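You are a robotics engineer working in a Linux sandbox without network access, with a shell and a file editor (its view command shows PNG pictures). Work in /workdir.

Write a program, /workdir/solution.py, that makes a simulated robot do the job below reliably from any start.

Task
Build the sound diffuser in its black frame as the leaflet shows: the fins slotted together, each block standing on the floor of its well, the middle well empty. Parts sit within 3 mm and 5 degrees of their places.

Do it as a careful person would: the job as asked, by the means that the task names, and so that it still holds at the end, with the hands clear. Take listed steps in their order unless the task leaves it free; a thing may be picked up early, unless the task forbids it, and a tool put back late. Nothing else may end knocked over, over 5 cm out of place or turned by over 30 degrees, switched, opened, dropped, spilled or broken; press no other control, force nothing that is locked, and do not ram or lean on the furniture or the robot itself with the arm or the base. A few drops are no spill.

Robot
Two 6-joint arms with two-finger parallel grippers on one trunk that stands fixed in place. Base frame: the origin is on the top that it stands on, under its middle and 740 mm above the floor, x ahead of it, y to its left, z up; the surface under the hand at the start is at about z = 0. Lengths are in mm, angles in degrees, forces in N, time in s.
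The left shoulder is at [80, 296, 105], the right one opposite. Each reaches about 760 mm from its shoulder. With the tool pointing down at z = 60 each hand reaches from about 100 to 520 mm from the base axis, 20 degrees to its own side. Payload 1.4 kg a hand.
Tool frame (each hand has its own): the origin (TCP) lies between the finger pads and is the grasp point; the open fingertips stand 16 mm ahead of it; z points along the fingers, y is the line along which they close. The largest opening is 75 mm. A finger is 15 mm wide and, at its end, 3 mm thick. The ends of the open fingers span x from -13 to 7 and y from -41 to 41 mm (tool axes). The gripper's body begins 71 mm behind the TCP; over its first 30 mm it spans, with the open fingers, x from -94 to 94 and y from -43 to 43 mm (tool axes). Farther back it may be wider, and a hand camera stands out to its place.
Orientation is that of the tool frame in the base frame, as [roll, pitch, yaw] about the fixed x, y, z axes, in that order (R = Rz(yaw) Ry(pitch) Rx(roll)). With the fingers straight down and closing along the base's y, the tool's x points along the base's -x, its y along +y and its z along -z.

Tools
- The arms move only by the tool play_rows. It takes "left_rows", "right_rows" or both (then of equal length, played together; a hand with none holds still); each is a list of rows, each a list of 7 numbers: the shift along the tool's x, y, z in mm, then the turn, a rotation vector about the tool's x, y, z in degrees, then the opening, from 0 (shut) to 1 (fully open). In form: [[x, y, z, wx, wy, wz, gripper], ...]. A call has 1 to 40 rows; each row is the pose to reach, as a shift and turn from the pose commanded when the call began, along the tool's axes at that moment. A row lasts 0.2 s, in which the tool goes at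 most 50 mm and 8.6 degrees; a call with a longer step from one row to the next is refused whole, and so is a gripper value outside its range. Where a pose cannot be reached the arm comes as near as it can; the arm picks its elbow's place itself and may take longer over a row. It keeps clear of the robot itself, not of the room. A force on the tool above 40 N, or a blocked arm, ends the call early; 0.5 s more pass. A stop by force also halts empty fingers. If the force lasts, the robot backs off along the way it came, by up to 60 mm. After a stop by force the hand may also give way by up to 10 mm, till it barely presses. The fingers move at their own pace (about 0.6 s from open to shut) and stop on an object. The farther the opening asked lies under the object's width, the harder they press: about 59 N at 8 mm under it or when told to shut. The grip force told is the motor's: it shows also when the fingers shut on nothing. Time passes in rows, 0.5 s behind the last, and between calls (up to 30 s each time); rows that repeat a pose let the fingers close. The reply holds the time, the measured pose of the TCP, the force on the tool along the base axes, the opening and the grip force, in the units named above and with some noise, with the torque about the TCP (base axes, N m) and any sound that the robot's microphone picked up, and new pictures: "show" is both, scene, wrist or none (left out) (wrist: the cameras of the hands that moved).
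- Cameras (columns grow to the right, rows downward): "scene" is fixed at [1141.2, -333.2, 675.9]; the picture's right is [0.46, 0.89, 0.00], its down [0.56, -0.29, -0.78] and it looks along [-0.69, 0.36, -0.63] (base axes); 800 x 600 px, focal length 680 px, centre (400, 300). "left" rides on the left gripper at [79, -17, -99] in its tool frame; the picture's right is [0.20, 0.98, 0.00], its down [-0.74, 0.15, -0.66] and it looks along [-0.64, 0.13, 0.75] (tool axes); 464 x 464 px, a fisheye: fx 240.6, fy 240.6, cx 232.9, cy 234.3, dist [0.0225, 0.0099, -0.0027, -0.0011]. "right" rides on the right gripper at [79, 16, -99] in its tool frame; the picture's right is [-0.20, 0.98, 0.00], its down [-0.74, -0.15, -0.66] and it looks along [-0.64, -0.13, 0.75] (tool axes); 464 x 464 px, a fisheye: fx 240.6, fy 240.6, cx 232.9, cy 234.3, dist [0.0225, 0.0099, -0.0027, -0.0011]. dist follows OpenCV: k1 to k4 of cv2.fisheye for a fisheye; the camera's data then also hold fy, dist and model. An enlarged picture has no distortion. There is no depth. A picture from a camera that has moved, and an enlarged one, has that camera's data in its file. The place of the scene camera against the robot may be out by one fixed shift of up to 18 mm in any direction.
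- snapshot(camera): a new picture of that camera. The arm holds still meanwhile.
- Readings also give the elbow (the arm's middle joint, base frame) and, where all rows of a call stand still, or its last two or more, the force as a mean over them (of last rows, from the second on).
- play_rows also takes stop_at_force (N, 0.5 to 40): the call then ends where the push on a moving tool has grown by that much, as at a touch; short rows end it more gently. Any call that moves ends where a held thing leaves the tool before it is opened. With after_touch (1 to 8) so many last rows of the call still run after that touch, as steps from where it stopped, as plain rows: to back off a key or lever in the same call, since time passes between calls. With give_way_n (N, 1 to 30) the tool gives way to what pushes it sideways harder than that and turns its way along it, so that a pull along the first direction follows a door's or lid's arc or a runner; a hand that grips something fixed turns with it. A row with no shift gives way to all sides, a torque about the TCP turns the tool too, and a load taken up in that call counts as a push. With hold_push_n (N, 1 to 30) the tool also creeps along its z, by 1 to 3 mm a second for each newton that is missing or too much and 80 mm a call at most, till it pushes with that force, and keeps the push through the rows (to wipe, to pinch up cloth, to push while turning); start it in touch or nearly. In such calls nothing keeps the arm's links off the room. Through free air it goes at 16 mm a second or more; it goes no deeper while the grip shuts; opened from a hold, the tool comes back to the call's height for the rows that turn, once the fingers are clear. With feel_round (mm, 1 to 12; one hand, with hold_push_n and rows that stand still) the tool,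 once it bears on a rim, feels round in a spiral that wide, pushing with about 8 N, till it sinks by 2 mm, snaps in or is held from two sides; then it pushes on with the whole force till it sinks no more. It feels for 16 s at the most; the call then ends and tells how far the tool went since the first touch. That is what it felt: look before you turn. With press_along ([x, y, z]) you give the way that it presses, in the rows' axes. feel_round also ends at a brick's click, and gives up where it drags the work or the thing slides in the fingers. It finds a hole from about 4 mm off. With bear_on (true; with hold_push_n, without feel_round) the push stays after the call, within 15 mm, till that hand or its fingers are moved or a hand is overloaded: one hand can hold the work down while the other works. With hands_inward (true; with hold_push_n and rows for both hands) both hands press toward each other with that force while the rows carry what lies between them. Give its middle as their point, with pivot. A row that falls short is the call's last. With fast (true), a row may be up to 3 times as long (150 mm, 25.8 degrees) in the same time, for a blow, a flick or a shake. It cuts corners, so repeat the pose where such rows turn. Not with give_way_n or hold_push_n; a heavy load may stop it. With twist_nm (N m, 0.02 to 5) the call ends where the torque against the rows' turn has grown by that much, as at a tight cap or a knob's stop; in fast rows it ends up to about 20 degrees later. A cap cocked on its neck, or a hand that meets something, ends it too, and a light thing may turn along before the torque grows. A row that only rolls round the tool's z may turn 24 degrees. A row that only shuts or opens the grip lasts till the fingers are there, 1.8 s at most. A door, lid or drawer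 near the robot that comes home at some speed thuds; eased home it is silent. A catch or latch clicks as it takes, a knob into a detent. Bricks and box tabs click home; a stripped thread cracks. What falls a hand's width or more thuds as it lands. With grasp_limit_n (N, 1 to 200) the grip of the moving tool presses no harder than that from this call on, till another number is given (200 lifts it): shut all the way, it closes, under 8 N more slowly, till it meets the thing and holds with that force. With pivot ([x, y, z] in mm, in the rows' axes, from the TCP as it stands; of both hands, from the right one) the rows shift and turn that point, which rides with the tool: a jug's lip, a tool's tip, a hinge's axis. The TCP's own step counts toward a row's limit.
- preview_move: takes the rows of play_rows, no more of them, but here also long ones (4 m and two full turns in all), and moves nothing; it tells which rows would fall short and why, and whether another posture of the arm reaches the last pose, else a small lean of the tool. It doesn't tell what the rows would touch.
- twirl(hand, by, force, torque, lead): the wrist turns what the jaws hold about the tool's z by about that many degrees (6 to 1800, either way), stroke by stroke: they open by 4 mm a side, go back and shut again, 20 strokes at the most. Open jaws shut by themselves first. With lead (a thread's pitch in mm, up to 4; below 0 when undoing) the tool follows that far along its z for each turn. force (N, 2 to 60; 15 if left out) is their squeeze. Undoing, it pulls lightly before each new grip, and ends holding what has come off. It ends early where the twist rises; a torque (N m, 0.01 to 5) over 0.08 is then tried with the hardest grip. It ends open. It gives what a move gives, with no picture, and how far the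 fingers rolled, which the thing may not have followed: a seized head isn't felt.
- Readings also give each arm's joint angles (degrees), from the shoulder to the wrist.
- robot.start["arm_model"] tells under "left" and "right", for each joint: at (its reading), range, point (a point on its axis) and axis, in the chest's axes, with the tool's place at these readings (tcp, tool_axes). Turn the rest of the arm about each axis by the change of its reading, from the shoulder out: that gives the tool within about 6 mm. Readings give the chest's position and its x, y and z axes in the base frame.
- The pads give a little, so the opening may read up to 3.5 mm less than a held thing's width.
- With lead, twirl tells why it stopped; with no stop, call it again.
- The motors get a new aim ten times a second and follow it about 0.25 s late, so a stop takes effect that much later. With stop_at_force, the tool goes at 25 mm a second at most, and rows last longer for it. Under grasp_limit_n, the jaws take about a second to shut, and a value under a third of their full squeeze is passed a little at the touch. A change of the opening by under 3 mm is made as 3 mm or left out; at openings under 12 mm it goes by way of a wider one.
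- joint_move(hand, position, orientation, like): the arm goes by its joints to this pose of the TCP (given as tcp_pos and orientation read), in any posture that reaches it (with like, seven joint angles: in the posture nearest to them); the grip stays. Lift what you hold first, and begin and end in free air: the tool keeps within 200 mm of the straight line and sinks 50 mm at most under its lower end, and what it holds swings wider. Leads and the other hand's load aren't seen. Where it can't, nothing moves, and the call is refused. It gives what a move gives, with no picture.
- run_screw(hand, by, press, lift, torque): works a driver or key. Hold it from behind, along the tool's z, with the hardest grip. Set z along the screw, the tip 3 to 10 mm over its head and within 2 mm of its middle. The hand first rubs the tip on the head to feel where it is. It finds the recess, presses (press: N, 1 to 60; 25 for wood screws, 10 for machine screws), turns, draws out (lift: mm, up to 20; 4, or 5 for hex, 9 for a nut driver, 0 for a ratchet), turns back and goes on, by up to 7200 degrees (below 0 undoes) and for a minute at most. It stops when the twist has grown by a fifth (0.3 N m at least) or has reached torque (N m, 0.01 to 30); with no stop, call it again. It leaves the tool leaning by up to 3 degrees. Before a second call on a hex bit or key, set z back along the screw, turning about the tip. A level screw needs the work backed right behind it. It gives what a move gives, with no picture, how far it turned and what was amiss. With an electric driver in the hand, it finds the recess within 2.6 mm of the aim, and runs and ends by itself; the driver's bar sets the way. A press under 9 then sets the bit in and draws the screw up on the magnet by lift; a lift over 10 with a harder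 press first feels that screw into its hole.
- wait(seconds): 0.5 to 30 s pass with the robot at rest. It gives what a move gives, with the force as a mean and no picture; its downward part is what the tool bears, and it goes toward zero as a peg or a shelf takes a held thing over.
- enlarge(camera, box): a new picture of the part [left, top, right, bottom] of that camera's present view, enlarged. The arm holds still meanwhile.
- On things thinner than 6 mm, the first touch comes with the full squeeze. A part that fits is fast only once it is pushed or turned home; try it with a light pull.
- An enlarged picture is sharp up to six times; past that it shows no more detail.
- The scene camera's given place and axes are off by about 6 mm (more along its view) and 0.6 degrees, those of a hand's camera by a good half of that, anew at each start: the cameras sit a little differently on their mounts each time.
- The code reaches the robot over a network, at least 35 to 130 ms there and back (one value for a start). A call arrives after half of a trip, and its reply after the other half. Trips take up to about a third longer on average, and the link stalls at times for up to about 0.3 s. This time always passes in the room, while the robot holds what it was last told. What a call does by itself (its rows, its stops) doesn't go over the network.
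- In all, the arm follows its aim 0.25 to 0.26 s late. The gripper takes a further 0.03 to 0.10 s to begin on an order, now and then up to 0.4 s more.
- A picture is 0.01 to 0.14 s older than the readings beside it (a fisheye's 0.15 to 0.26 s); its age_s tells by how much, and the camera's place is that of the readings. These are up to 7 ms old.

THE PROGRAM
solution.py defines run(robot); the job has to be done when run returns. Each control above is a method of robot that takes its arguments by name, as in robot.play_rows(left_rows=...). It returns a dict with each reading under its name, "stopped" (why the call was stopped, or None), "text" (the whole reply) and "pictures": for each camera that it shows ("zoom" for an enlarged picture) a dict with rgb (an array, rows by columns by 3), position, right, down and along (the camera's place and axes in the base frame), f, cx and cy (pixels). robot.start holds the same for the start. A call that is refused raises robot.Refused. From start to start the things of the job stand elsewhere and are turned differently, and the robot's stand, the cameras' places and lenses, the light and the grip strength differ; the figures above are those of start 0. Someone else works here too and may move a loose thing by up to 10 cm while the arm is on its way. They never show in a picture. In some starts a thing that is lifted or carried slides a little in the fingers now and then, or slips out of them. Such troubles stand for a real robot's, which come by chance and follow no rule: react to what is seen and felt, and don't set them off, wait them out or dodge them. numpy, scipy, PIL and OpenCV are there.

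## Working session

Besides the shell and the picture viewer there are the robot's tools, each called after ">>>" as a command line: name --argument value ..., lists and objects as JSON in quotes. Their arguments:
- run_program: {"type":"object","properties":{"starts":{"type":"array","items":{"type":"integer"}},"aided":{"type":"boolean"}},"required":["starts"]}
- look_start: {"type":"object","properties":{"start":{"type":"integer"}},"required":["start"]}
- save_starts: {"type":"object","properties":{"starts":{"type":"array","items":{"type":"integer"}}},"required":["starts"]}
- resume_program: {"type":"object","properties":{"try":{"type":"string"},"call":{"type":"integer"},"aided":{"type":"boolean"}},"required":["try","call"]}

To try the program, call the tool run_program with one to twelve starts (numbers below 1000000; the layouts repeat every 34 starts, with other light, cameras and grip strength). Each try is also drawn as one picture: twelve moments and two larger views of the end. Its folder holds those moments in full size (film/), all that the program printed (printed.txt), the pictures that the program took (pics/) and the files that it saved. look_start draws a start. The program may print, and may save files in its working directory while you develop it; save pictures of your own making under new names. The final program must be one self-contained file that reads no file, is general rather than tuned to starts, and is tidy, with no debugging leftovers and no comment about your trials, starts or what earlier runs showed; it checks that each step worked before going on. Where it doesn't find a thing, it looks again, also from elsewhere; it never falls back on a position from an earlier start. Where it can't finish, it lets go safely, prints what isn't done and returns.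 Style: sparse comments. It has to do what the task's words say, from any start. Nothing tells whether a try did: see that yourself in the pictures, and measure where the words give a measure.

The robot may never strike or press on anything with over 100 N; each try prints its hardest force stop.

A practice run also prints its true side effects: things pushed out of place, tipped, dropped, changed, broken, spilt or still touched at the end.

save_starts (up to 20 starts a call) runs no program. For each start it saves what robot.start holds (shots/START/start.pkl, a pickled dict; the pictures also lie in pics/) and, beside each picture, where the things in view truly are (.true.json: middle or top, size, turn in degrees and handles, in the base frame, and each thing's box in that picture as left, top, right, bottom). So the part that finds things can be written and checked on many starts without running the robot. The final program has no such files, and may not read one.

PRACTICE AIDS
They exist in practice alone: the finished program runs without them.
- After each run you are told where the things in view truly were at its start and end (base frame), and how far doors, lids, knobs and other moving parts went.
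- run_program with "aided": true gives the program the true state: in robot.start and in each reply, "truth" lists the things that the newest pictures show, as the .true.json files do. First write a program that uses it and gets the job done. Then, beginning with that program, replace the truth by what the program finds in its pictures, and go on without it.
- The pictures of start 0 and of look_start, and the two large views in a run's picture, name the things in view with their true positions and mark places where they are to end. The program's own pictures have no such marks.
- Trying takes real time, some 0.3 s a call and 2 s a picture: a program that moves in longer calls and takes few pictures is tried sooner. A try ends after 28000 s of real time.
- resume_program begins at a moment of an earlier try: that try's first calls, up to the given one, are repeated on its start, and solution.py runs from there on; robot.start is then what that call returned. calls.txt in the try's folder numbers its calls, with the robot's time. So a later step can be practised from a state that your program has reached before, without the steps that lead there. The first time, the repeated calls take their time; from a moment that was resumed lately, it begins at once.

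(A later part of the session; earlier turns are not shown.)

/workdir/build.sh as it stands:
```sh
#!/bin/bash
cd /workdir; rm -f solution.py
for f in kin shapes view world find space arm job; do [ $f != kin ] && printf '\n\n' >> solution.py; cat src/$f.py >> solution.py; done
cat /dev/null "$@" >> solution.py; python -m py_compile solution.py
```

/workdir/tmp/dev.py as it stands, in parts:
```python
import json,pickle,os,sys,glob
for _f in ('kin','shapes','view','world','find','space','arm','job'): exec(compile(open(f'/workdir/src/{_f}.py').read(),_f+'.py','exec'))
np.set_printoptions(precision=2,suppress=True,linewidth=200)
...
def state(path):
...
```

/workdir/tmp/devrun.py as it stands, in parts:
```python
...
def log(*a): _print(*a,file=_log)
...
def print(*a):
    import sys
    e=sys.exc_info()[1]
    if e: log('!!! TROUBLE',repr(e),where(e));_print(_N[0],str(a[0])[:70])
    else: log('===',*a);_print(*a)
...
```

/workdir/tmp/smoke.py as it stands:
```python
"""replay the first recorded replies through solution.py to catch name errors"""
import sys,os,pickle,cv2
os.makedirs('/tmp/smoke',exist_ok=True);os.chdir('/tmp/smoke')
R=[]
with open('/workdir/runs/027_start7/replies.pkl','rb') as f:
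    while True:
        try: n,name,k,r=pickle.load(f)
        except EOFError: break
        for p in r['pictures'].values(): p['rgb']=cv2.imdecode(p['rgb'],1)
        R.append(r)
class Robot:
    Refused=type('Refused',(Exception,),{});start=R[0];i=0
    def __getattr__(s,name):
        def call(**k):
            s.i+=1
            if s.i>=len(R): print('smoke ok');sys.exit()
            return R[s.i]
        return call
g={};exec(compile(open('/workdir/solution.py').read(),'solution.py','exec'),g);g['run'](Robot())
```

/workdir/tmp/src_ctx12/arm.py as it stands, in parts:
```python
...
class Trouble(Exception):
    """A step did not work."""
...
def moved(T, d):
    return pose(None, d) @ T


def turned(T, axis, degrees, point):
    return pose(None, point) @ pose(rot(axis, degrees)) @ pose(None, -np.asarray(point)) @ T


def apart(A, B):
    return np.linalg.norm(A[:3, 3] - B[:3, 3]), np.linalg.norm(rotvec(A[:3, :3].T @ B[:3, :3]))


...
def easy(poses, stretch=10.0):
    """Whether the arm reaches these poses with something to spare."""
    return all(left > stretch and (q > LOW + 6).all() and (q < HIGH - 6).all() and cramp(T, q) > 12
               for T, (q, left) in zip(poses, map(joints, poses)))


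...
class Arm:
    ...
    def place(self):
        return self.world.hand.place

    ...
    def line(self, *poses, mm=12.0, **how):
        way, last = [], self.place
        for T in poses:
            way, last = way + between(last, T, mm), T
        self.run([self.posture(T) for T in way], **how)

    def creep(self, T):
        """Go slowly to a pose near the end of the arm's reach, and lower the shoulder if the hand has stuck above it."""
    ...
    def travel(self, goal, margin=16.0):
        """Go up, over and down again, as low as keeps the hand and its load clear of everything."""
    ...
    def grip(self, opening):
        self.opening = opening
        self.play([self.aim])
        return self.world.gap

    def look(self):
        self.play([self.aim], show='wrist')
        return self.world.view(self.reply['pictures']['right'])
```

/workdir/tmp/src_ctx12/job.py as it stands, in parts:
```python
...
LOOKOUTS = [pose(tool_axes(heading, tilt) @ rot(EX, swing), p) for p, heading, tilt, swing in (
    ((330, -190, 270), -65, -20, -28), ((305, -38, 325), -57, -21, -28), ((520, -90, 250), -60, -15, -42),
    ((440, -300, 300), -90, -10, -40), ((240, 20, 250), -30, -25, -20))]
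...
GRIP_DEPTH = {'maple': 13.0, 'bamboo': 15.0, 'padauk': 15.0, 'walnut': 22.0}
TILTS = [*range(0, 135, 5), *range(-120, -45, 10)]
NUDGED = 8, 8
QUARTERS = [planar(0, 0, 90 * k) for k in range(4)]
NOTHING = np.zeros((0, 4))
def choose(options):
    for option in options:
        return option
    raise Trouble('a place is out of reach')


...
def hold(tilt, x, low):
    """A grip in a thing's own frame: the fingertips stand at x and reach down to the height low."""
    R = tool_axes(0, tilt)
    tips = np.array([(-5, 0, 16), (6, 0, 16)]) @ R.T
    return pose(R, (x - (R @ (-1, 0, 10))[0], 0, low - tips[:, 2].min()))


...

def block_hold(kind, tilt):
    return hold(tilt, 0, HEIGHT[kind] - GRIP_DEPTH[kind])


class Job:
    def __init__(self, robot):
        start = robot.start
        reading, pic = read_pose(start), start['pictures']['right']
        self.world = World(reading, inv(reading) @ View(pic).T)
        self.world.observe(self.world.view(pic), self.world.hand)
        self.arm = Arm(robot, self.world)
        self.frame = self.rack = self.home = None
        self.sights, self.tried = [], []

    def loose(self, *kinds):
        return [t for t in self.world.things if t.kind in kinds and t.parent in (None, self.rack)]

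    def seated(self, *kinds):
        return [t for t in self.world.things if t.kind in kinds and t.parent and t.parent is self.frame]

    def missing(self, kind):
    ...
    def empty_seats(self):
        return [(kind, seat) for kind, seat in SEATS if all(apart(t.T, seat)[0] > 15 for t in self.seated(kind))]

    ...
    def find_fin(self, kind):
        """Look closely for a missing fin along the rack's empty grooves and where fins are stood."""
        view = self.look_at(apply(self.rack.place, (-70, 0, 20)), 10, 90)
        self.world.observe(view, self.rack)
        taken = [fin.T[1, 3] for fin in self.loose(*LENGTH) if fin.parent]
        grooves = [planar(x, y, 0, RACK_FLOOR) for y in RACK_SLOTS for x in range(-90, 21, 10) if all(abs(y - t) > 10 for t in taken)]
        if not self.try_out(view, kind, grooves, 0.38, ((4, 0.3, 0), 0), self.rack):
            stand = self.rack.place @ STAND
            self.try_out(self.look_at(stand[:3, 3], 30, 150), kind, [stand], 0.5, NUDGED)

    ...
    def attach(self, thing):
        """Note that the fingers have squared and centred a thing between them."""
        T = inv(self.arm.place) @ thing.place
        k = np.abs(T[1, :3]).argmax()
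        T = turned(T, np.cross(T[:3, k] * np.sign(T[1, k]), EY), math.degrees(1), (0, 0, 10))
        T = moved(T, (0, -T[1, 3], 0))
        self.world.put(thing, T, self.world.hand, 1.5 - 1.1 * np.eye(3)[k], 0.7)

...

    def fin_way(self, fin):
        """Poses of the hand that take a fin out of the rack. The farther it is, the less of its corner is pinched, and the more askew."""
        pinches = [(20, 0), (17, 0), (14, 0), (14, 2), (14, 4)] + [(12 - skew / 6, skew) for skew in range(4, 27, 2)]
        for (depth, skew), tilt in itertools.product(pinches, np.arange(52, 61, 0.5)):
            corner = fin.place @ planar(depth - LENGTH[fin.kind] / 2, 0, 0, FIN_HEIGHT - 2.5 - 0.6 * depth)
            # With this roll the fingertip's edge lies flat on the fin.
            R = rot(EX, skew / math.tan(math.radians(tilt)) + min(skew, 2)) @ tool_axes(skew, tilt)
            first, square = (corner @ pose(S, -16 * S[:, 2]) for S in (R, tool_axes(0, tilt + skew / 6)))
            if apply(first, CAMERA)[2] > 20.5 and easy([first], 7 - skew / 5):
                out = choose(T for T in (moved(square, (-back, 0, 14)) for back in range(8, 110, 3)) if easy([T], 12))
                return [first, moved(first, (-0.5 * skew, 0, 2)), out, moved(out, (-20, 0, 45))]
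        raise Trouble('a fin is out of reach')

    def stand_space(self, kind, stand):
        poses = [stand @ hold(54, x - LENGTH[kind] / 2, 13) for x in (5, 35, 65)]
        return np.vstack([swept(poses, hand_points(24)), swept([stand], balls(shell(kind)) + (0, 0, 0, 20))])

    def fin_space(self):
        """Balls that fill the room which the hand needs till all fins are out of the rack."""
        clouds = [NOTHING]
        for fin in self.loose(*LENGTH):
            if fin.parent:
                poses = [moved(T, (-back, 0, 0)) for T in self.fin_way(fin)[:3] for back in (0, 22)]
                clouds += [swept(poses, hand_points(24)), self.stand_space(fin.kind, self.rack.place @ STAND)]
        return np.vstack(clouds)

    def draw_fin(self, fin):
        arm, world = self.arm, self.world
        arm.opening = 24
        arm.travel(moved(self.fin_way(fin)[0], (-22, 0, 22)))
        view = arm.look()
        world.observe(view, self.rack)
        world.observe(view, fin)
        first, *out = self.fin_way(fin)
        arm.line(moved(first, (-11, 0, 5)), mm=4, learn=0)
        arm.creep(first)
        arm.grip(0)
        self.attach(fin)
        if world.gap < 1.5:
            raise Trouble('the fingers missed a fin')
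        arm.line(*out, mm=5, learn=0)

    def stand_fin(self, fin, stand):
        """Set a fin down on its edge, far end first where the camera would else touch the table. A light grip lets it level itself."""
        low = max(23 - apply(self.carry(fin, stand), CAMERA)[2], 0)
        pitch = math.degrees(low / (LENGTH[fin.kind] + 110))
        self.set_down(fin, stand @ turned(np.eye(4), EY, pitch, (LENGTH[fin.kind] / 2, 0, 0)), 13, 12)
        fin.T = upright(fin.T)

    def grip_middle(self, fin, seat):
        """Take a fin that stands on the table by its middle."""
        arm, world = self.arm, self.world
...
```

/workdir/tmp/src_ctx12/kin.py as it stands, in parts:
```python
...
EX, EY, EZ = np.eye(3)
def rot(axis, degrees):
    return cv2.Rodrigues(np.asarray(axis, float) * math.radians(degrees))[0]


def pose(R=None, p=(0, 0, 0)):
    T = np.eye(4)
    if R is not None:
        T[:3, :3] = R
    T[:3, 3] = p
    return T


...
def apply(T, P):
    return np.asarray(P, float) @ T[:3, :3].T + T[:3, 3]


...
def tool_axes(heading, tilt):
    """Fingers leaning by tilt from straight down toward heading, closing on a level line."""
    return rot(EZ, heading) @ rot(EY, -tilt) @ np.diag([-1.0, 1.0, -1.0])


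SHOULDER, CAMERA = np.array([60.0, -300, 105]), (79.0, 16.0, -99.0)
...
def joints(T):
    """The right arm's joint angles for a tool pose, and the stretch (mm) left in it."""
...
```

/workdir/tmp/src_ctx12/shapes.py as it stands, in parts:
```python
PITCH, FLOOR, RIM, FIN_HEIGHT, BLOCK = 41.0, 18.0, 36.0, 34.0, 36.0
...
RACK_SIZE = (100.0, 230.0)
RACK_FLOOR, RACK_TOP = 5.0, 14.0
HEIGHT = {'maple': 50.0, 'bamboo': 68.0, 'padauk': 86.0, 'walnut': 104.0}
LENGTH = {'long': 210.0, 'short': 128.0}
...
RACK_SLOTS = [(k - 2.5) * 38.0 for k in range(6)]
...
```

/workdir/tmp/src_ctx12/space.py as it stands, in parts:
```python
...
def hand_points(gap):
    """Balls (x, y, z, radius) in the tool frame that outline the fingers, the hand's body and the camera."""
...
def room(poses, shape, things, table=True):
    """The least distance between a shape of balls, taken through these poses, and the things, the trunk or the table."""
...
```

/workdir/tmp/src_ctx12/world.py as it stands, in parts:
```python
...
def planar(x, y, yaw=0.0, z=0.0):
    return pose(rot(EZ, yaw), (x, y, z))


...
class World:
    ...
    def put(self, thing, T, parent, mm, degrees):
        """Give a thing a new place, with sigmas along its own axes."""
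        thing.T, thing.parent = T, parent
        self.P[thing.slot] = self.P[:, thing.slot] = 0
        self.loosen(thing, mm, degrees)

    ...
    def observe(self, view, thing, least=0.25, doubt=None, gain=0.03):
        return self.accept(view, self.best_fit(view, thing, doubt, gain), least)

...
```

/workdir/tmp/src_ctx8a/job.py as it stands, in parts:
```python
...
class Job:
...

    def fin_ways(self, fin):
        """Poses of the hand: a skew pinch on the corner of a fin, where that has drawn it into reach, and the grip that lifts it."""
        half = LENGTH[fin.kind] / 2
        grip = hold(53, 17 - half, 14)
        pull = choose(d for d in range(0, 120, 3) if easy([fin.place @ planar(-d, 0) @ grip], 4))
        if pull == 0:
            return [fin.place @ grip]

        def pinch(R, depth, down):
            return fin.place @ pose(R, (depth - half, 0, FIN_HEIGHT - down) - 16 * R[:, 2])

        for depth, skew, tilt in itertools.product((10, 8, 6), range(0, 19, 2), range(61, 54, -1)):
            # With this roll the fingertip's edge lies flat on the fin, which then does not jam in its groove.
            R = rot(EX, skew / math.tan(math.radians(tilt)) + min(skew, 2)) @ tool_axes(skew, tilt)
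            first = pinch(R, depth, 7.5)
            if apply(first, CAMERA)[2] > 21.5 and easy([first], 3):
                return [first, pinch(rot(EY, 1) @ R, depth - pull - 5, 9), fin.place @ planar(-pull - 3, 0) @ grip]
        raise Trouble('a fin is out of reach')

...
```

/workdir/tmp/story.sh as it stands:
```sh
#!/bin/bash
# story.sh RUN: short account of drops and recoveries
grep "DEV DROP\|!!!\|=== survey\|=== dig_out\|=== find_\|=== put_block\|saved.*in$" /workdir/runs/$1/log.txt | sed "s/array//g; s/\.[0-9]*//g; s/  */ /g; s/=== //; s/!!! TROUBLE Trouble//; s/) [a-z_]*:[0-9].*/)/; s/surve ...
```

View /workdir/runs/053_start196/film.png

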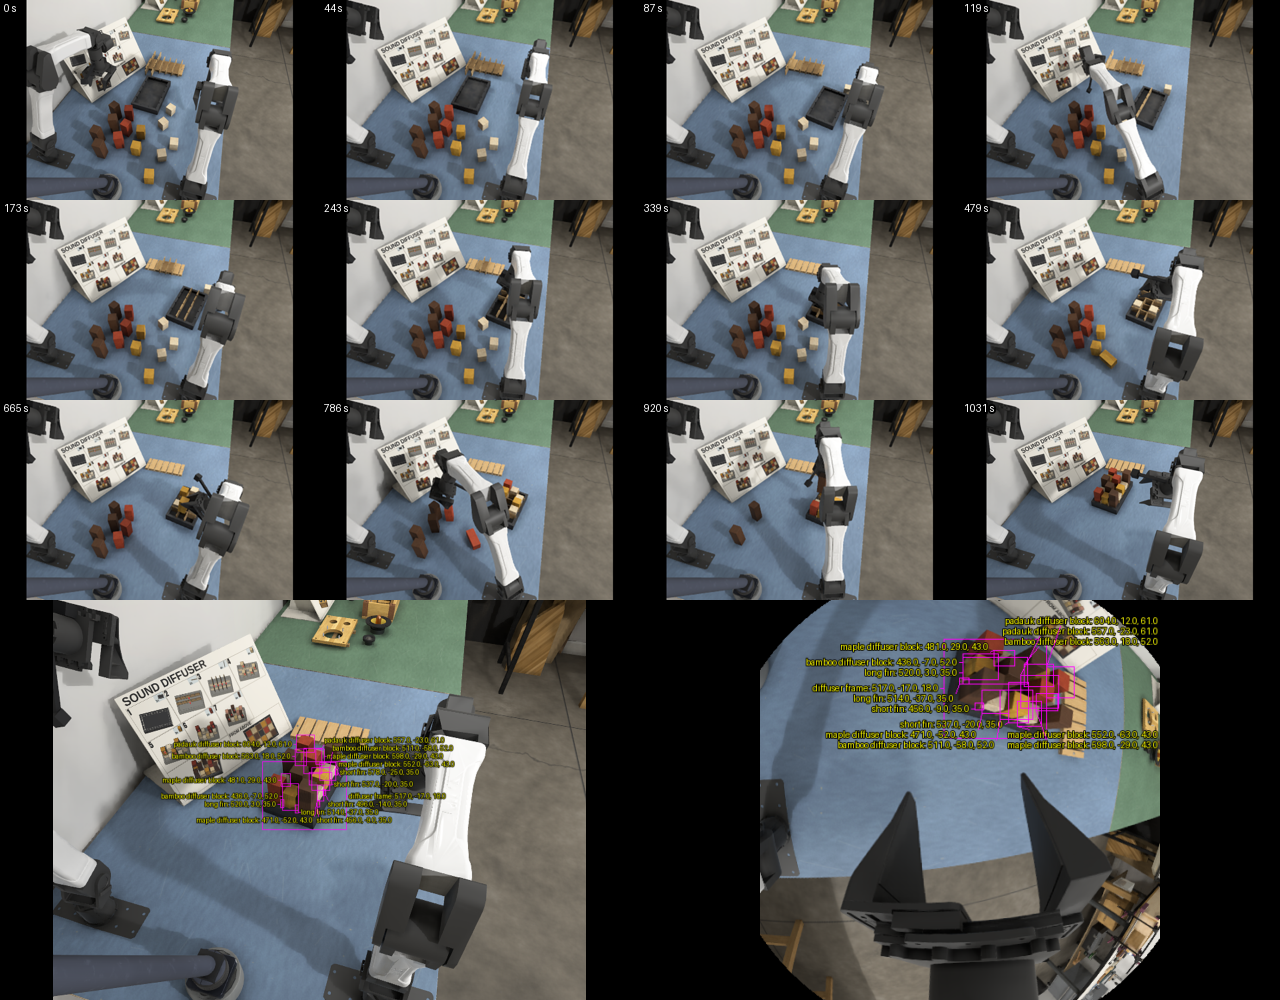

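```bash
cd /workdir && for r in 051_start189 041_start150 035_start2 043_start149; do echo $r; tmp/story.sh $r 200 | head -4; ls runs/$r/*.jpg | wc -l; done; ls runs/051_start189/pics | head -20; cat tmp/tile.py; grep -n "draw_fin\|!!!" runs/051_start189/log.txt | head
```

```text
051_start189
S [] L [] (stopped in row 16 (right hand): the held thing left the tool; the commanded pose is now the measured one) S [long] L [] find_seated long find_fin long ok78 (no long part is to be seen) S [l
75
041_start150
(the arm fell short) (stopped in row 1 (right hand): the held thing left the tool; the commanded pose is now the measured one) S [short] L [] find_stray short (no short part is to be seen) S [short] L
36
035_start2
S [] L [] put [ 315 -128 0 ] put [180 66 0 ] ok77 !!! TROUBLE stopped in row 5 (right hand): the held thing left the tool; the commanded pose is now the measured one draw_fin:1419 line:1565 line:916 r
24
043_start149
!!! END RuntimeError(enough) !!! TROUBLE RuntimeError(enough) 
4
000_left.json
000_left.png
000_right.json
000_right.png
000_scene.json
000_scene.png
006_right.json
006_right.png
009_right.json
009_right.png
012_right.json
012_right.png
015_right.json
015_right.png
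022_right.json
022_right.png
025_right.json
025_right.png
031_scene.json
031_scene.png
import sys,cv2,numpy as np
# tile.py out cols scale [gamma] files...
out,cols,sc=sys.argv[1],int(sys.argv[2]),float(sys.argv[3]);g=float(sys.argv[4])
ims=[]
for f in sys.argv[5:]:
    im=cv2.imread(f)
    im=(255*(im/255.)**g).astype(np.uint8)
    im=cv2.resize(im,None,fx=sc,fy=sc,interpolation=cv2.INTER_AREA if sc<1 else cv2.INTER_CUBIC)
    cv2.putText(im,f.split('/')[-1][:-4],(4,14),0,.5,(0,255,0),1)
    ims.append(im)
H=max(i.shape[0] for i in ims);W=max(i.shape[1] for i in ims)
ims=[cv2.copyMakeBorder(i,0,H-i.shape[0],0,W-i.shape[1],0) for i in ims]
while len(ims)%cols: ims.append(np.zeros_like(ims[0]))
cv2.imwrite(out,np.vstack([np.hstack(ims[k:k+cols]) for k in range(0,len(ims),cols)]),[1,92])
82:=== draw_fin ('long', array([764.81,  36.59,   5.  ]))
94:!!! TROUBLE Trouble('stopped in row 16 (right hand): the held thing left the tool; the commanded pose is now the measured one') draw_fin:1546 line:1742 line:959 run:942 play:927
183:=== draw_fin ('long', array([766.79,  72.89,   5.  ]))
297:!!! TROUBLE Trouble('no long part is to be seen') finish:1679 work:1653
385:!!! TROUBLE Trouble('no long part is to be seen') finish:1679 work:1653
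474:!!! TROUBLE Trouble('no long part is to be seen') finish:1679 work:1653
563:!!! TROUBLE Trouble('no long part is to be seen') finish:1679 work:1653
653:!!! TROUBLE Trouble('no long part is to be seen') finish:1679 work:1653
742:!!! TROUBLE Trouble('no long part is to be seen') finish:1679 work:1653
831:!!! TROUBLE Trouble('no long part is to be seen') finish:1679 work:1653
```

```bash
cd /workdir && python tmp/tile.py tmp/a.jpg 3 0.5 1 runs/051_start189/v030.jpg runs/051_start189/v032.jpg runs/051_start189/v034.jpg runs/051_start189/v036.jpg runs/051_start189/v038.jpg runs/051_start189/v040.jpg
```

```text
(no output)
```

View /workdir/tmp/a.jpg

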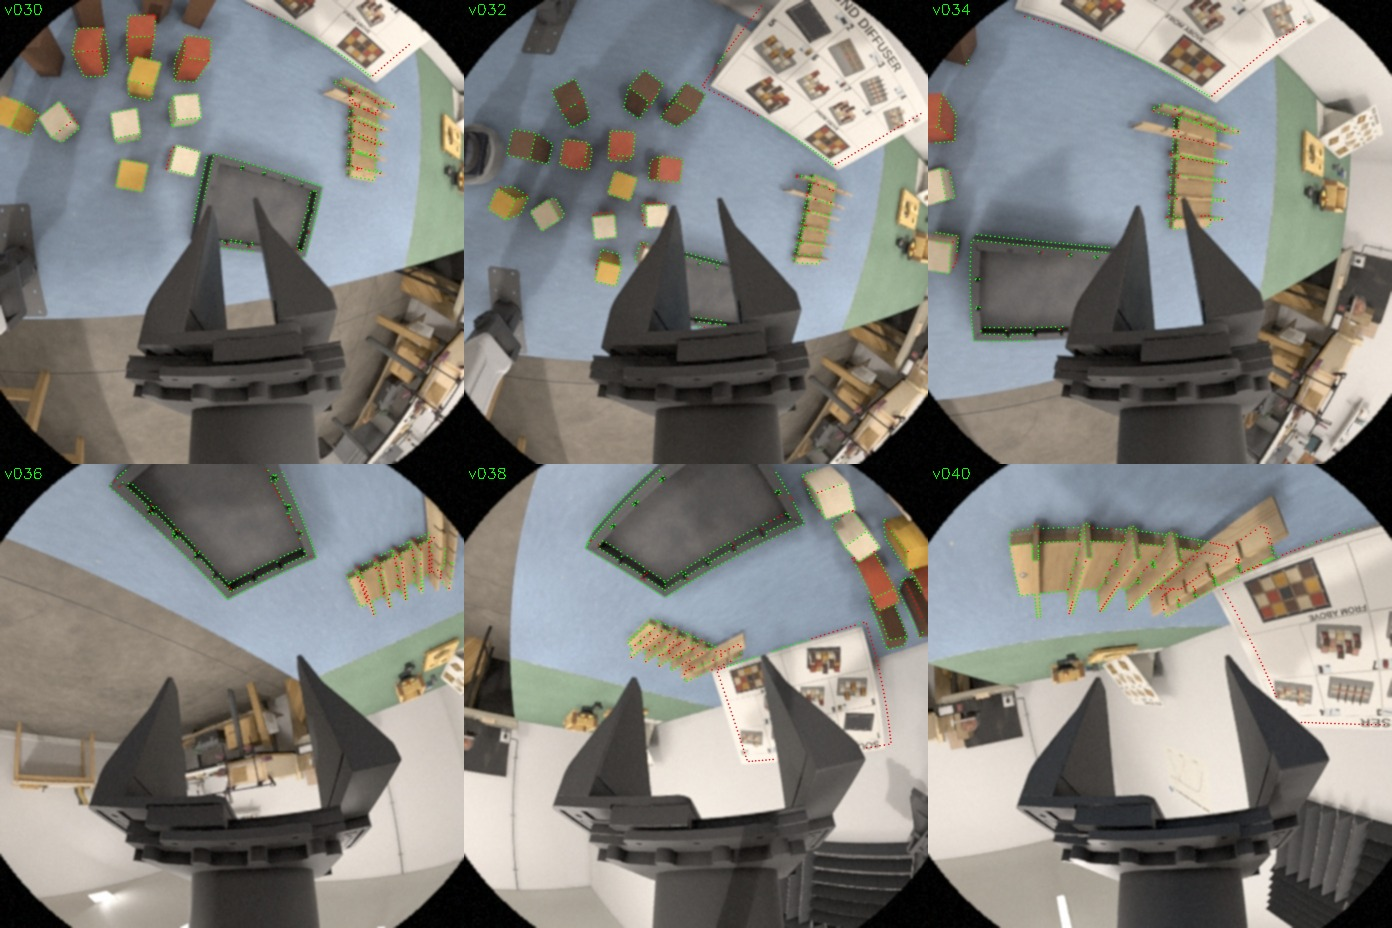

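```bash
cd /workdir && cat > tmp/t90.py <<'E'
import glob,re,numpy as np
for f in sorted(glob.glob('runs/0[345]*/log.txt')):
    run=f.split('/')[1]
    if run[:3] not in ('034','035','036','037','038','039','045','046','049','051'): continue
    L=open(f).read().split('\n');step='';prev=None
    for i,l in enumerate(L):
        if l.startswith('=== ') and not l.startswith('=== saved'): step=l.split()[1]
        m=re.match(r'\s+fit (\w+)(\??) q([\d.]+) n(\d+) \[(.*?)\] \[(.*?)\]',l)
        if m:
            k,d,q,n=m.group(1),m.group(2),float(m.group(3)),int(m.group(4));sh=np.array(m.group(5).split(),float);ro=np.array(m.group(6).split(),float)
            if d and prev and prev[0]==k and k in('long','short') and q>prev[1]+0.1 and (np.linalg.norm(sh)>4.5 or np.linalg.norm(ro)>4) and step=='grip_middle':
                print(run,step,k,prev[1],q,sh,ro)
            prev=(k,q)
        if 'left the tool' in l and 'TROUBLE' in l and step in('draw_fin','grip_middle','stand_fin'): print(run,step,'LEFT',l[-70:])
        elif 'TROUBLE' in l and step in('draw_fin','grip_middle','stand_fin'): print(run,step,l[12:90])
E
python tmp/t90.py | cut -c1-170
```

```text
035_start1 grip_middle the frame is not where it was g:1610 fill_grooves:1480 g:1610 grip_middle:1443
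037_start1 grip_middle the frame is not where it was fill_grooves:1456 seat_fin:1437 watch:1579 watch
037_start1 grip_middle the frame is not where it was fill_grooves:1456 seat_fin:1437 watch:1579 watch
037_start1 grip_middle the frame is not where it was fill_grooves:1456 seat_fin:1437 watch:1579 watch
037_start7 grip_middle a fin does not go in proceed:1614 work:1627 g:1585 fill_grooves:1456 seat_fin:
037_start7 grip_middle short 0.27 0.4 [-0.35 -1.77 -1.58] [-4.57  0.83  0.06]
037_start7 draw_fin LEFT now the measured one draw_fin:1393 line:1540 line:916 run:899 play:884
038_start122 grip_middle Trouble('a fin does not go in') finish:1621 work:1595 g:1731 fill_grooves:1557
038_start125 grip_middle Trouble('a fin does not go in') finish:1621 work:1595 g:1731 fill_grooves:1557
038_start126 grip_middle Trouble('a fin does not go in') finish:1621 work:1595 g:1731 fill_grooves:1557
039_start145 draw_fin Trouble('a long part is not where it was') g:1731 fill_grooves:1554 g:1731 dra
039_start149 stand_fin Trouble('something is in the way') g:1731 fill_grooves:1555 g:1731 stand_fin:1
039_start149 draw_fin LEFT w the measured one') draw_fin:1492 line:1684 line:945 run:928 play:913
039_start150 stand_fin Trouble('something is in the way') g:1731 fill_grooves:1555 g:1731 stand_fin:1
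039_start150 stand_fin Trouble('the arm fell short') g:1731 stand_fin:1499 set_down:1262 grip:976 pla
039_start150 stand_fin Trouble('the arm fell short') g:1731 stand_fin:1499 set_down:1262 grip:976 pla
046_start163 draw_fin Trouble('the frame is not where it was') finish:1655 work:1629 g:1765 fill_gro
046_start163 grip_middle Trouble('a fin does not go in') finish:1655 work:1629 g:1765 fill_grooves:1587
046_start168 draw_fin LEFT w the measured one') draw_fin:1521 line:1718 line:945 run:928 play:913
046_start169 grip_middle long 0.38 0.62 [-3.47  0.45  0.01] [1.24 7.08 0.18]
049_start177 grip_middle Trouble('a fin does not go in') finish:1679 work:1654 g:1789 fill_grooves:1612
049_start187 draw_fin Trouble('the frame is not where it was') finish:1679 work:1654 g:1789 fill_gro
049_start187 grip_middle Trouble('a fin does not go in') finish:1679 work:1654 g:1789 fill_grooves:1612
051_start189 draw_fin LEFT w the measured one') draw_fin:1546 line:1742 line:959 run:942 play:927
051_start189 grip_middle long 0.37 0.58 [-3.7   0.54 -0.04] [1.04 6.91 0.  ]
051_start195 grip_middle long 0.49 0.68 [-3.69  0.5  -0.12] [1.12 7.34 0.03]
051_start197 draw_fin Trouble('the frame is not where it was') finish:1679 work:1654 g:1789 fill_gro
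```

```bash
cd /workdir && cat > tmp/t91.py <<'E'
exec(open('/workdir/tmp/dev.py').read())
def best(place,kind):
    pinches = [(32,0),(29,0),(26,0),(23,0),(20, 0), (17, 0), (14, 0), (14, 2), (14, 4)] + [(12 - skew / 6, skew) for skew in range(4, 27, 2)]
    for (depth, skew), tilt in itertools.product(pinches, np.arange(46, 61, 0.5)):
        corner = place @ planar(depth - LENGTH[kind] / 2, 0, 0, FIN_HEIGHT - 2.5 - 0.6 * depth)
        R = rot(EX, skew / math.tan(math.radians(tilt)) + min(skew, 2)) @ tool_axes(skew, tilt)
        first=corner @ pose(R, -16 * R[:, 2])
        if apply(first, CAMERA)[2] > 20.5 and easy([first], 7 - skew / 5): return f'{depth:.0f}/{skew}/{tilt:.0f}'
for p in sorted(glob.glob('runs/051*/state009.pkl'))[:7]:
    job=state(p[5:]);print(p,job.rack.place[:2,3])
    for back in (0,25,42):
        print('   ',back,*[f'{str(best(f.place@planar(-back,0),f.kind)):10}' for f in sorted(job.loose(*LENGTH),key=lambda f:f.T[1,3])])
E
python tmp/t91.py
```

```text
runs/051_start189/state009.pkl [764.9 -19.5]
    0 29/0/54    20/0/56    14/2/58    11/8/58    14/2/58    10/10/58  
    25 32/0/49    32/0/52    23/0/56    14/0/58    20/0/56    14/4/58   
    42 32/0/46    32/0/49    32/0/53    20/0/56    29/0/54    14/0/58   
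runs/051_start190/state009.pkl [752.77 -11.94]
    0 32/0/53    26/0/56    14/0/57    11/4/58    14/2/56    11/6/59   
    25 32/0/47    32/0/50    29/0/54    17/0/57    26/0/56    14/2/57   
    42 32/0/46    32/0/46    32/0/51    26/0/55    32/0/52    17/0/57   
runs/051_start191/state009.pkl [777.55 -24.37]
    0 23/0/56    14/0/58    11/4/58    10/12/58   11/4/60    10/14/58  
    25 32/0/52    26/0/54    17/0/57    14/4/58    14/0/58    11/6/58   
    42 32/0/48    32/0/52    26/0/54    14/0/58    23/0/56    14/2/58   
runs/051_start192/state009.pkl [754.34 -19.84]
    0 32/0/52    26/0/55    17/0/58    11/4/58    14/2/56    11/8/57   
    25 32/0/46    32/0/50    29/0/54    17/0/57    26/0/56    14/2/58   
    42 32/0/46    32/0/46    32/0/51    26/0/55    32/0/53    17/0/58   
runs/051_start193/state009.pkl [746.89  -3.57]
    0 32/0/52    26/0/55    14/0/58    11/4/59    14/2/58    11/8/58   
    25 32/0/46    32/0/50    29/0/54    14/0/57    23/0/56    14/4/57   
    42 32/0/46    32/0/46    32/0/51    26/0/56    32/0/54    14/0/58   
runs/051_start194/state009.pkl [751.36 -19.71]
    0 32/0/52    26/0/54    17/0/57    14/4/58    14/2/56    11/6/59   
    25 32/0/46    32/0/50    32/0/54    20/0/57    26/0/56    14/2/58   
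    42 32/0/46    32/0/46    32/0/50    26/0/54    32/0/52    17/0/58   
runs/051_start195/state009.pkl [750.61 -22.51]
    0 32/0/52    29/0/54    17/0/56    14/4/58    14/0/58    11/6/58   
    25 32/0/46    32/0/49    32/0/54    20/0/56    26/0/55    14/2/57   
    42 32/0/46    32/0/46    32/0/50    29/0/54    32/0/52    17/0/57   
```

```bash
cd /workdir
cat > tmp/t92.py <<'E'
exec(open('/workdir/tmp/dev.py').read())
def grooved(kind, x, y):
    edge = -RACK_SIZE[0] / 2
    dip = math.degrees(RACK_FLOOR / (edge - x + LENGTH[kind] / 2)) if x < edge else 0
    return turned(planar(x, y, 0, RACK_FLOOR), EY, -dip, (edge, y, RACK_FLOOR))
def pinches(kind, place, sizes):
    for (depth, skew), tilt in itertools.product(sizes, np.arange(44, 61, 0.5)):
        R = rot(EX, skew / math.tan(math.radians(tilt)) + min(skew, 2)) @ tool_axes(skew, tilt)
        T = place @ planar(depth - LENGTH[kind] / 2, 0, 0, FIN_HEIGHT - 2.5 - 0.6 * depth) @ pose(R, -16 * R[:, 2])
        if apply(T, CAMERA)[2] > 20.5 and easy([T], 7 - skew / 5): yield T
for p in sorted(glob.glob('runs/051*/state009.pkl'))[:4]:
    job=state(p[5:]);print(p,job.rack.place[:2,3], 'max block x', sorted([np.round(b.place[:2,3]).tolist() for b in job.loose(*HEIGHT) if b.place[1,3]>-140])[-3:])
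    for depth in (24,27,30):
        out=[]
        for f in sorted(job.loose(*LENGTH),key=lambda f:f.T[1,3]):
            for x in (0,-15,-30,-42,-58,-70,-80,-90,-100,-110,-120,-130):
                T=next(pinches(f.kind,job.rack.place@grooved(f.kind,x,f.T[1,3]),[(depth,0)]),None)
                if T is not None: break
            out.append(f'{x:4d}/cam{apply(T,CAMERA)[0]:.0f}' if T is not None else None)
        print('   ',depth,*out)
E
python tmp/t92.py
```

```text
runs/051_start189/state009.pkl [764.9 -19.5] max block x [[342.0, -64.0], [342.0, 13.0], [347.0, 125.0]]
    24    0/cam586  -15/cam571  -30/cam555  -58/cam526  -30/cam514  -70/cam473
    27    0/cam589  -15/cam574  -30/cam558  -58/cam529  -42/cam505  -80/cam466
    30  -15/cam577  -30/cam562  -42/cam550  -70/cam521  -42/cam508  -90/cam460
runs/051_start190/state009.pkl [752.77 -11.94] max block x [[318.0, -18.0], [324.0, 119.0], [354.0, 64.0]]
    24    0/cam575    0/cam574  -15/cam558  -42/cam531  -30/cam501  -58/cam471
    27    0/cam578  -15/cam562  -30/cam547  -42/cam534  -30/cam504  -70/cam463
    30    0/cam581  -15/cam565  -30/cam549  -58/cam520  -42/cam495  -70/cam466
runs/051_start191/state009.pkl [777.55 -24.37] max block x [[346.0, 167.0], [361.0, -55.0], [415.0, 47.0]]
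    24    0/cam598  -15/cam583  -42/cam556  -70/cam528  -42/cam515  -90/cam467
    27  -15/cam586  -30/cam571  -42/cam559  -70/cam531  -58/cam502  -90/cam470
    30  -15/cam589  -30/cam574  -58/cam546  -80/cam524  -70/cam493 -100/cam464
runs/051_start192/state009.pkl [754.34 -19.84] max block x [[308.0, -108.0], [318.0, 48.0], [326.0, 140.0]]
    24    0/cam575    0/cam575  -15/cam560  -42/cam533  -30/cam504  -70/cam464
    27    0/cam578    0/cam578  -30/cam548  -42/cam536  -30/cam507  -70/cam467
    30    0/cam581  -15/cam566  -30/cam551  -58/cam522  -42/cam498  -80/cam460
```

```bash
cd /workdir && python - <<'E'
s=open('src/job.py').read()
a=s.index("    def fin_way(self, fin):");b=s.index("    def stand_space(")
s=s[:a]+'''    def fin_ways(self, fin):
        """The hand's ways that take a fin out of the rack: one that draws it along its groove, if need be, and one that lifts it."""
        x, y = fin.T[:2, 3]
        deep, far = choose((T, stop - x) for stop, depth in [(x, 30), (x, 26)] + [(stop, 30) for stop in STOPS if stop < x - 10]
                           for T in pinches(fin.kind, self.rack.place @ grooved(fin.kind, stop, y), [(depth, 0)])
                           if room([T], hand_points(24), [self.rack], False) > 3)
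        ways = [[deep, moved(deep, (-12, 0, 14)), moved(deep, (-32, 0, 59))]]
        if far:
            corner = choose(pinches(fin.kind, fin.place, CORNERS))
            ways.insert(0, [corner] + [moved(corner, self.rack.place[:3, :3] @ (d, 0, 3)) for d in (-6, far)])
        return ways

'''+s[b:]
s=s.replace("poses = [moved(T, (-back, 0, 0)) for T in self.fin_way(fin)[:3] for back in (0, 22)]",
 "poses = [moved(T, (-back, 0, 0)) for way in self.fin_ways(fin) for T in way for back in (0, 12)]")
a=s.index("    def draw_fin(self, fin):");b=s.index("    def stand_fin(")
s=s[:a]+'''    def draw_fin(self, fin):
        """Draw a fin nearer by its corner, till a deep pinch is within reach, and lift it out with that."""
        arm, world = self.arm, self.world
        arm.opening = 24
        for _ in range(3):
            arm.travel(moved(self.fin_ways(fin)[0][0], (-22, 0, 22)))
            view = arm.look()
            world.observe(view, self.rack)
            world.observe(view, fin)
            (first, *out), *more = self.fin_ways(fin)
            left = grooved(fin.kind, fin.T[0, 3] - apart(first, out[-1])[0], fin.T[1, 3])
            arm.line(moved(first, (-11, 0, 5)), mm=4, learn=0)
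            arm.creep(first)
            arm.grip(0)
            self.attach(fin)
            if world.gap < 1.5:
                raise Trouble('the fingers missed a fin')
            if not more:
                return arm.line(*out, mm=5, learn=0)
            arm.line(*out, mm=6, learn=0, squeeze=20)
            world.put(fin, left, self.rack, (3, 0.3, 0), 0)
            arm.grip(24)
        raise Trouble('a fin stays out of reach')

'''+s[b:]
s=s.replace('''def block_hold(kind, tilt):
    return hold(tilt, 0, HEIGHT[kind] - GRIP_DEPTH[kind])
''','''def block_hold(kind, tilt):
    return hold(tilt, 0, HEIGHT[kind] - GRIP_DEPTH[kind])


def grooved(kind, x, y):
    """A fin's pose in the rack. Once its middle is past the rack's edge, its near end rests on the table."""
    edge = -RACK_SIZE[0] / 2
    dip = math.degrees(RACK_FLOOR / (edge - x + LENGTH[kind] / 2)) if x < edge else 0
    return turned(planar(x, y, 0, RACK_FLOOR), EY, -dip, (edge, y, RACK_FLOOR))


def pinches(kind, place, sizes):
    """Poses within the hand's reach that pinch a fin's near corner, so deep and so far askew."""
    for (depth, skew), tilt in itertools.product(sizes, np.arange(48, 61, 0.5)):
        # With this roll the fingertip's edge lies flat on the fin.
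        R = rot(EX, skew / math.tan(math.radians(tilt)) + min(skew, 2)) @ tool_axes(skew, tilt)
        T = place @ planar(depth - LENGTH[kind] / 2, 0, 0, FIN_HEIGHT - 2.5 - 0.6 * depth) @ pose(R, -16 * R[:, 2])
        if apply(T, CAMERA)[2] > 20.5 and easy([T], 7 - skew / 5):
            yield T
''')
s=s.replace('''NUDGED = 8, 8
''','''# The farther a fin is, the less of its corner is pinched, and the more askew. It is drawn back to one of the stops.
CORNERS = [(20, 0), (17, 0), (14, 0), (14, 2), (14, 4)] + [(12 - skew / 6, skew) for skew in range(4, 27, 2)]
STOPS = (-25, -40, *range(-60, -121, -12))
NUDGED = 8, 8
''')
s=s.replace("grooves = [planar(x, y, 0, RACK_FLOOR) for y in RACK_SLOTS for x in range(-90, 21, 10) if","grooves = [grooved(kind, x, y) for y in RACK_SLOTS for x in range(-125, 16, 10) if")
open('src/job.py','w').write(s)
E
cat > tmp/t93.py <<'E'
exec(open('/workdir/tmp/dev.py').read())
import time
for p in sorted(glob.glob('runs/0[45][159]*/state009.pkl')):
    if p[5:8] not in('051','049','045'): continue
    job=state(p[5:]);t=time.time()
    try:
        W=[job.fin_ways(f) for f in sorted(job.loose(*LENGTH),key=lambda f:f.T[1,3])];t=time.time()-t
        c=job.fin_space()
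        print(p[5:17],round(job.rack.place[0,3]),[round(apart(w[0][0],w[0][-1])[0]) if len(w)>1 else 0 for w in W],'in way',[(b.kind,round(room([np.eye(4)],c,[b],False))) for b in job.loose(*HEIGHT) if room([np.eye(4)],c,[b],False)<8],round(t,1))
    except Trouble as e: print(p,e)
E
python tmp/t93.py
```

```text
045_start151 761 [25, 25, 40, 60, 60, 84] in way [('walnut', -5)] 0.1
045_start152 756 [25, 25, 25, 60, 40, 72] in way [] 0.1
045_start153 757 [25, 25, 40, 60, 40, 84] in way [('walnut', -16)] 0.1
045_start154 758 [25, 25, 40, 60, 40, 84] in way [('maple', -11)] 0.1
045_start155 765 [25, 25, 40, 60, 40, 84] in way [] 0.1
045_start156 753 [25, 25, 40, 60, 40, 72] in way [] 0.1
045_start157 778 [25, 40, 60, 84, 72, 96] in way [('walnut', -16)] 0.1
045_start158 753 [25, 25, 25, 60, 40, 72] in way [] 0.1
045_start159 747 [25, 25, 25, 60, 40, 84] in way [] 0.1
045_start160 752 [25, 25, 25, 60, 40, 72] in way [('padauk', -15)] 0.1
045_start161 750 [25, 25, 25, 60, 40, 72] in way [('walnut', 5)] 0.1
045_start179 761 [25, 25, 40, 60, 40, 84] in way [('walnut', -31)] 0.1
049_start175 765 [25, 25, 40, 72, 60, 84] in way [('padauk', -15)] 0.1
049_start176 760 [25, 25, 40, 60, 40, 84] in way [('walnut', -29)] 0.1
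049_start177 772 [25, 40, 60, 72, 72, 96] in way [] 0.1
049_start180 750 [25, 25, 25, 60, 40, 84] in way [] 0.1
049_start181 756 [25, 25, 40, 60, 40, 84] in way [('walnut', -33)] 0.1
049_start182 749 [25, 25, 25, 60, 40, 72] in way [] 0.1
049_start183 761 [25, 25, 40, 60, 40, 84] in way [] 0.1
049_start184 744 [25, 25, 25, 40, 25, 72] in way [] 0.0
049_start185 760 [25, 25, 40, 60, 60, 84] in way [('walnut', -5)] 0.1
049_start186 757 [25, 25, 25, 60, 40, 84] in way [('padauk', 7)] 0.1
049_start187 759 [25, 25, 40, 60, 40, 84] in way [('walnut', -17)] 0.1
049_start188 759 [25, 25, 40, 60, 60, 84] in way [('maple', -26)] 0.1
051_start189 765 [25, 25, 40, 60, 60, 84] in way [] 0.1
051_start190 753 [25, 25, 25, 60, 40, 72] in way [] 0.1
051_start191 778 [25, 40, 60, 72, 60, 96] in way [('walnut', -16)] 0.1
051_start192 754 [25, 25, 25, 60, 40, 84] in way [] 0.1
051_start193 747 [25, 25, 25, 60, 40, 84] in way [] 0.1
051_start194 751 [25, 25, 25, 60, 40, 72] in way [('padauk', -15)] 0.1
051_start195 751 [25, 25, 25, 60, 40, 72] in way [('walnut', 4)] 0.1
051_start196 756 [25, 25, 40, 60, 40, 84] in way [] 0.1
051_start197 753 [25, 25, 25, 60, 40, 72] in way [('walnut', -33)] 0.1
051_start198 741 [25, 25, 25, 40, 25, 72] in way [] 0.0
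051_start199 758 [25, 25, 40, 60, 40, 84] in way [] 0.1
051_start200 754 [25, 25, 40, 60, 40, 84] in way [('walnut', -10)] 0.1
```

```bash
cd /workdir && sed -i 's/moved(deep, (-12, 0, 14)), moved(deep, (-32, 0, 59))/moved(deep, (-8, 0, 14)), moved(deep, (-22, 0, 55))/' src/job.py && python tmp/t93.py | grep -c "in way \[(" ; cat > tmp/t94.py <<'E'
s=open('/workdir/tmp/dev.py').read().replace('/workdir/src/','/workdir/tmp/src_ctx12/');exec(s)
n=0
for p in sorted(glob.glob('runs/0[45][159]*/state009.pkl')):
    if p[5:8] not in('051','049','045'): continue
    job=state(p[5:]);c=job.fin_space();n+=any(room([np.eye(4)],c,[b],False)<8 for b in job.loose(*HEIGHT))
print('old',n)
E
python tmp/t94.py; cat > tmp/t95.py <<'E'
exec(open('/workdir/tmp/dev.py').read())
for p in ('051_start191','051_start198'):
    job=state(p+'/state009.pkl')
    for f in sorted(job.loose(*LENGTH),key=lambda f:f.T[1,3]):
        print(f.kind,[[(round(joints(T)[1]),round(apply(T,CAMERA)[2])) for T in w] for w in job.fin_ways(f)])
E
python tmp/t95.py
```

```text
16
old 8
short [[(9, 25), (14, 28), (31, 28)], [(9, 28), (13, 42), (14, 83)]]
short [[(9, 22), (13, 25), (44, 25)], [(8, 28), (12, 42), (13, 83)]]
short [[(6, 23), (11, 26), (58, 26)], [(12, 24), (16, 38), (16, 79)]]
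short [[(5, 21), (10, 24), (67, 24)], [(8, 21), (12, 35), (12, 76)]]
long [[(8, 21), (12, 24), (55, 24)], [(8, 21), (11, 35), (10, 76)]]
long [[(5, 23), (9, 26), (80, 26)], [(8, 22), (11, 36), (9, 77)]]
short [[(9, 43), (14, 46), (31, 46)], [(24, 37), (28, 51), (27, 92)]]
short [[(8, 34), (13, 37), (30, 37)], [(10, 37), (13, 51), (12, 92)]]
short [[(8, 23), (13, 26), (29, 26)], [(8, 27), (11, 41), (11, 82)]]
short [[(8, 23), (12, 26), (40, 26)], [(8, 22), (11, 36), (11, 77)]]
long [[(7, 21), (11, 24), (26, 24)], [(8, 21), (11, 35), (10, 76)]]
long [[(7, 22), (11, 25), (58, 25)], [(7, 25), (9, 39), (7, 80)]]
```

```bash
cd /workdir && cat > tmp/finsonly.py <<'E'


_rel=Job.release
def release(self,*a):
    _rel(self,*a)
    if len(self.empty_seats())<=14: self.arm.travel(LOOKOUTS[0]);raise RuntimeError('enough')
Job.release=release
E
./build.sh tmp/devrun.py tmp/finsonly.py && python tmp/smoke.py 2>&1 | tail -3 && python tmp/mock.py 038_start121/state009.pkl 051_start191/state009.pkl 051_start197/state009.pkl
```

```text
smoke ok
038_start121/state009.pkl ok 289 696 cpu 15 [ 1. 13.]
051_start191/state009.pkl ok 305 729 cpu 22 [2. 9.]
051_start197/state009.pkl ok 297 716 cpu 18 [1. 0.]
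```

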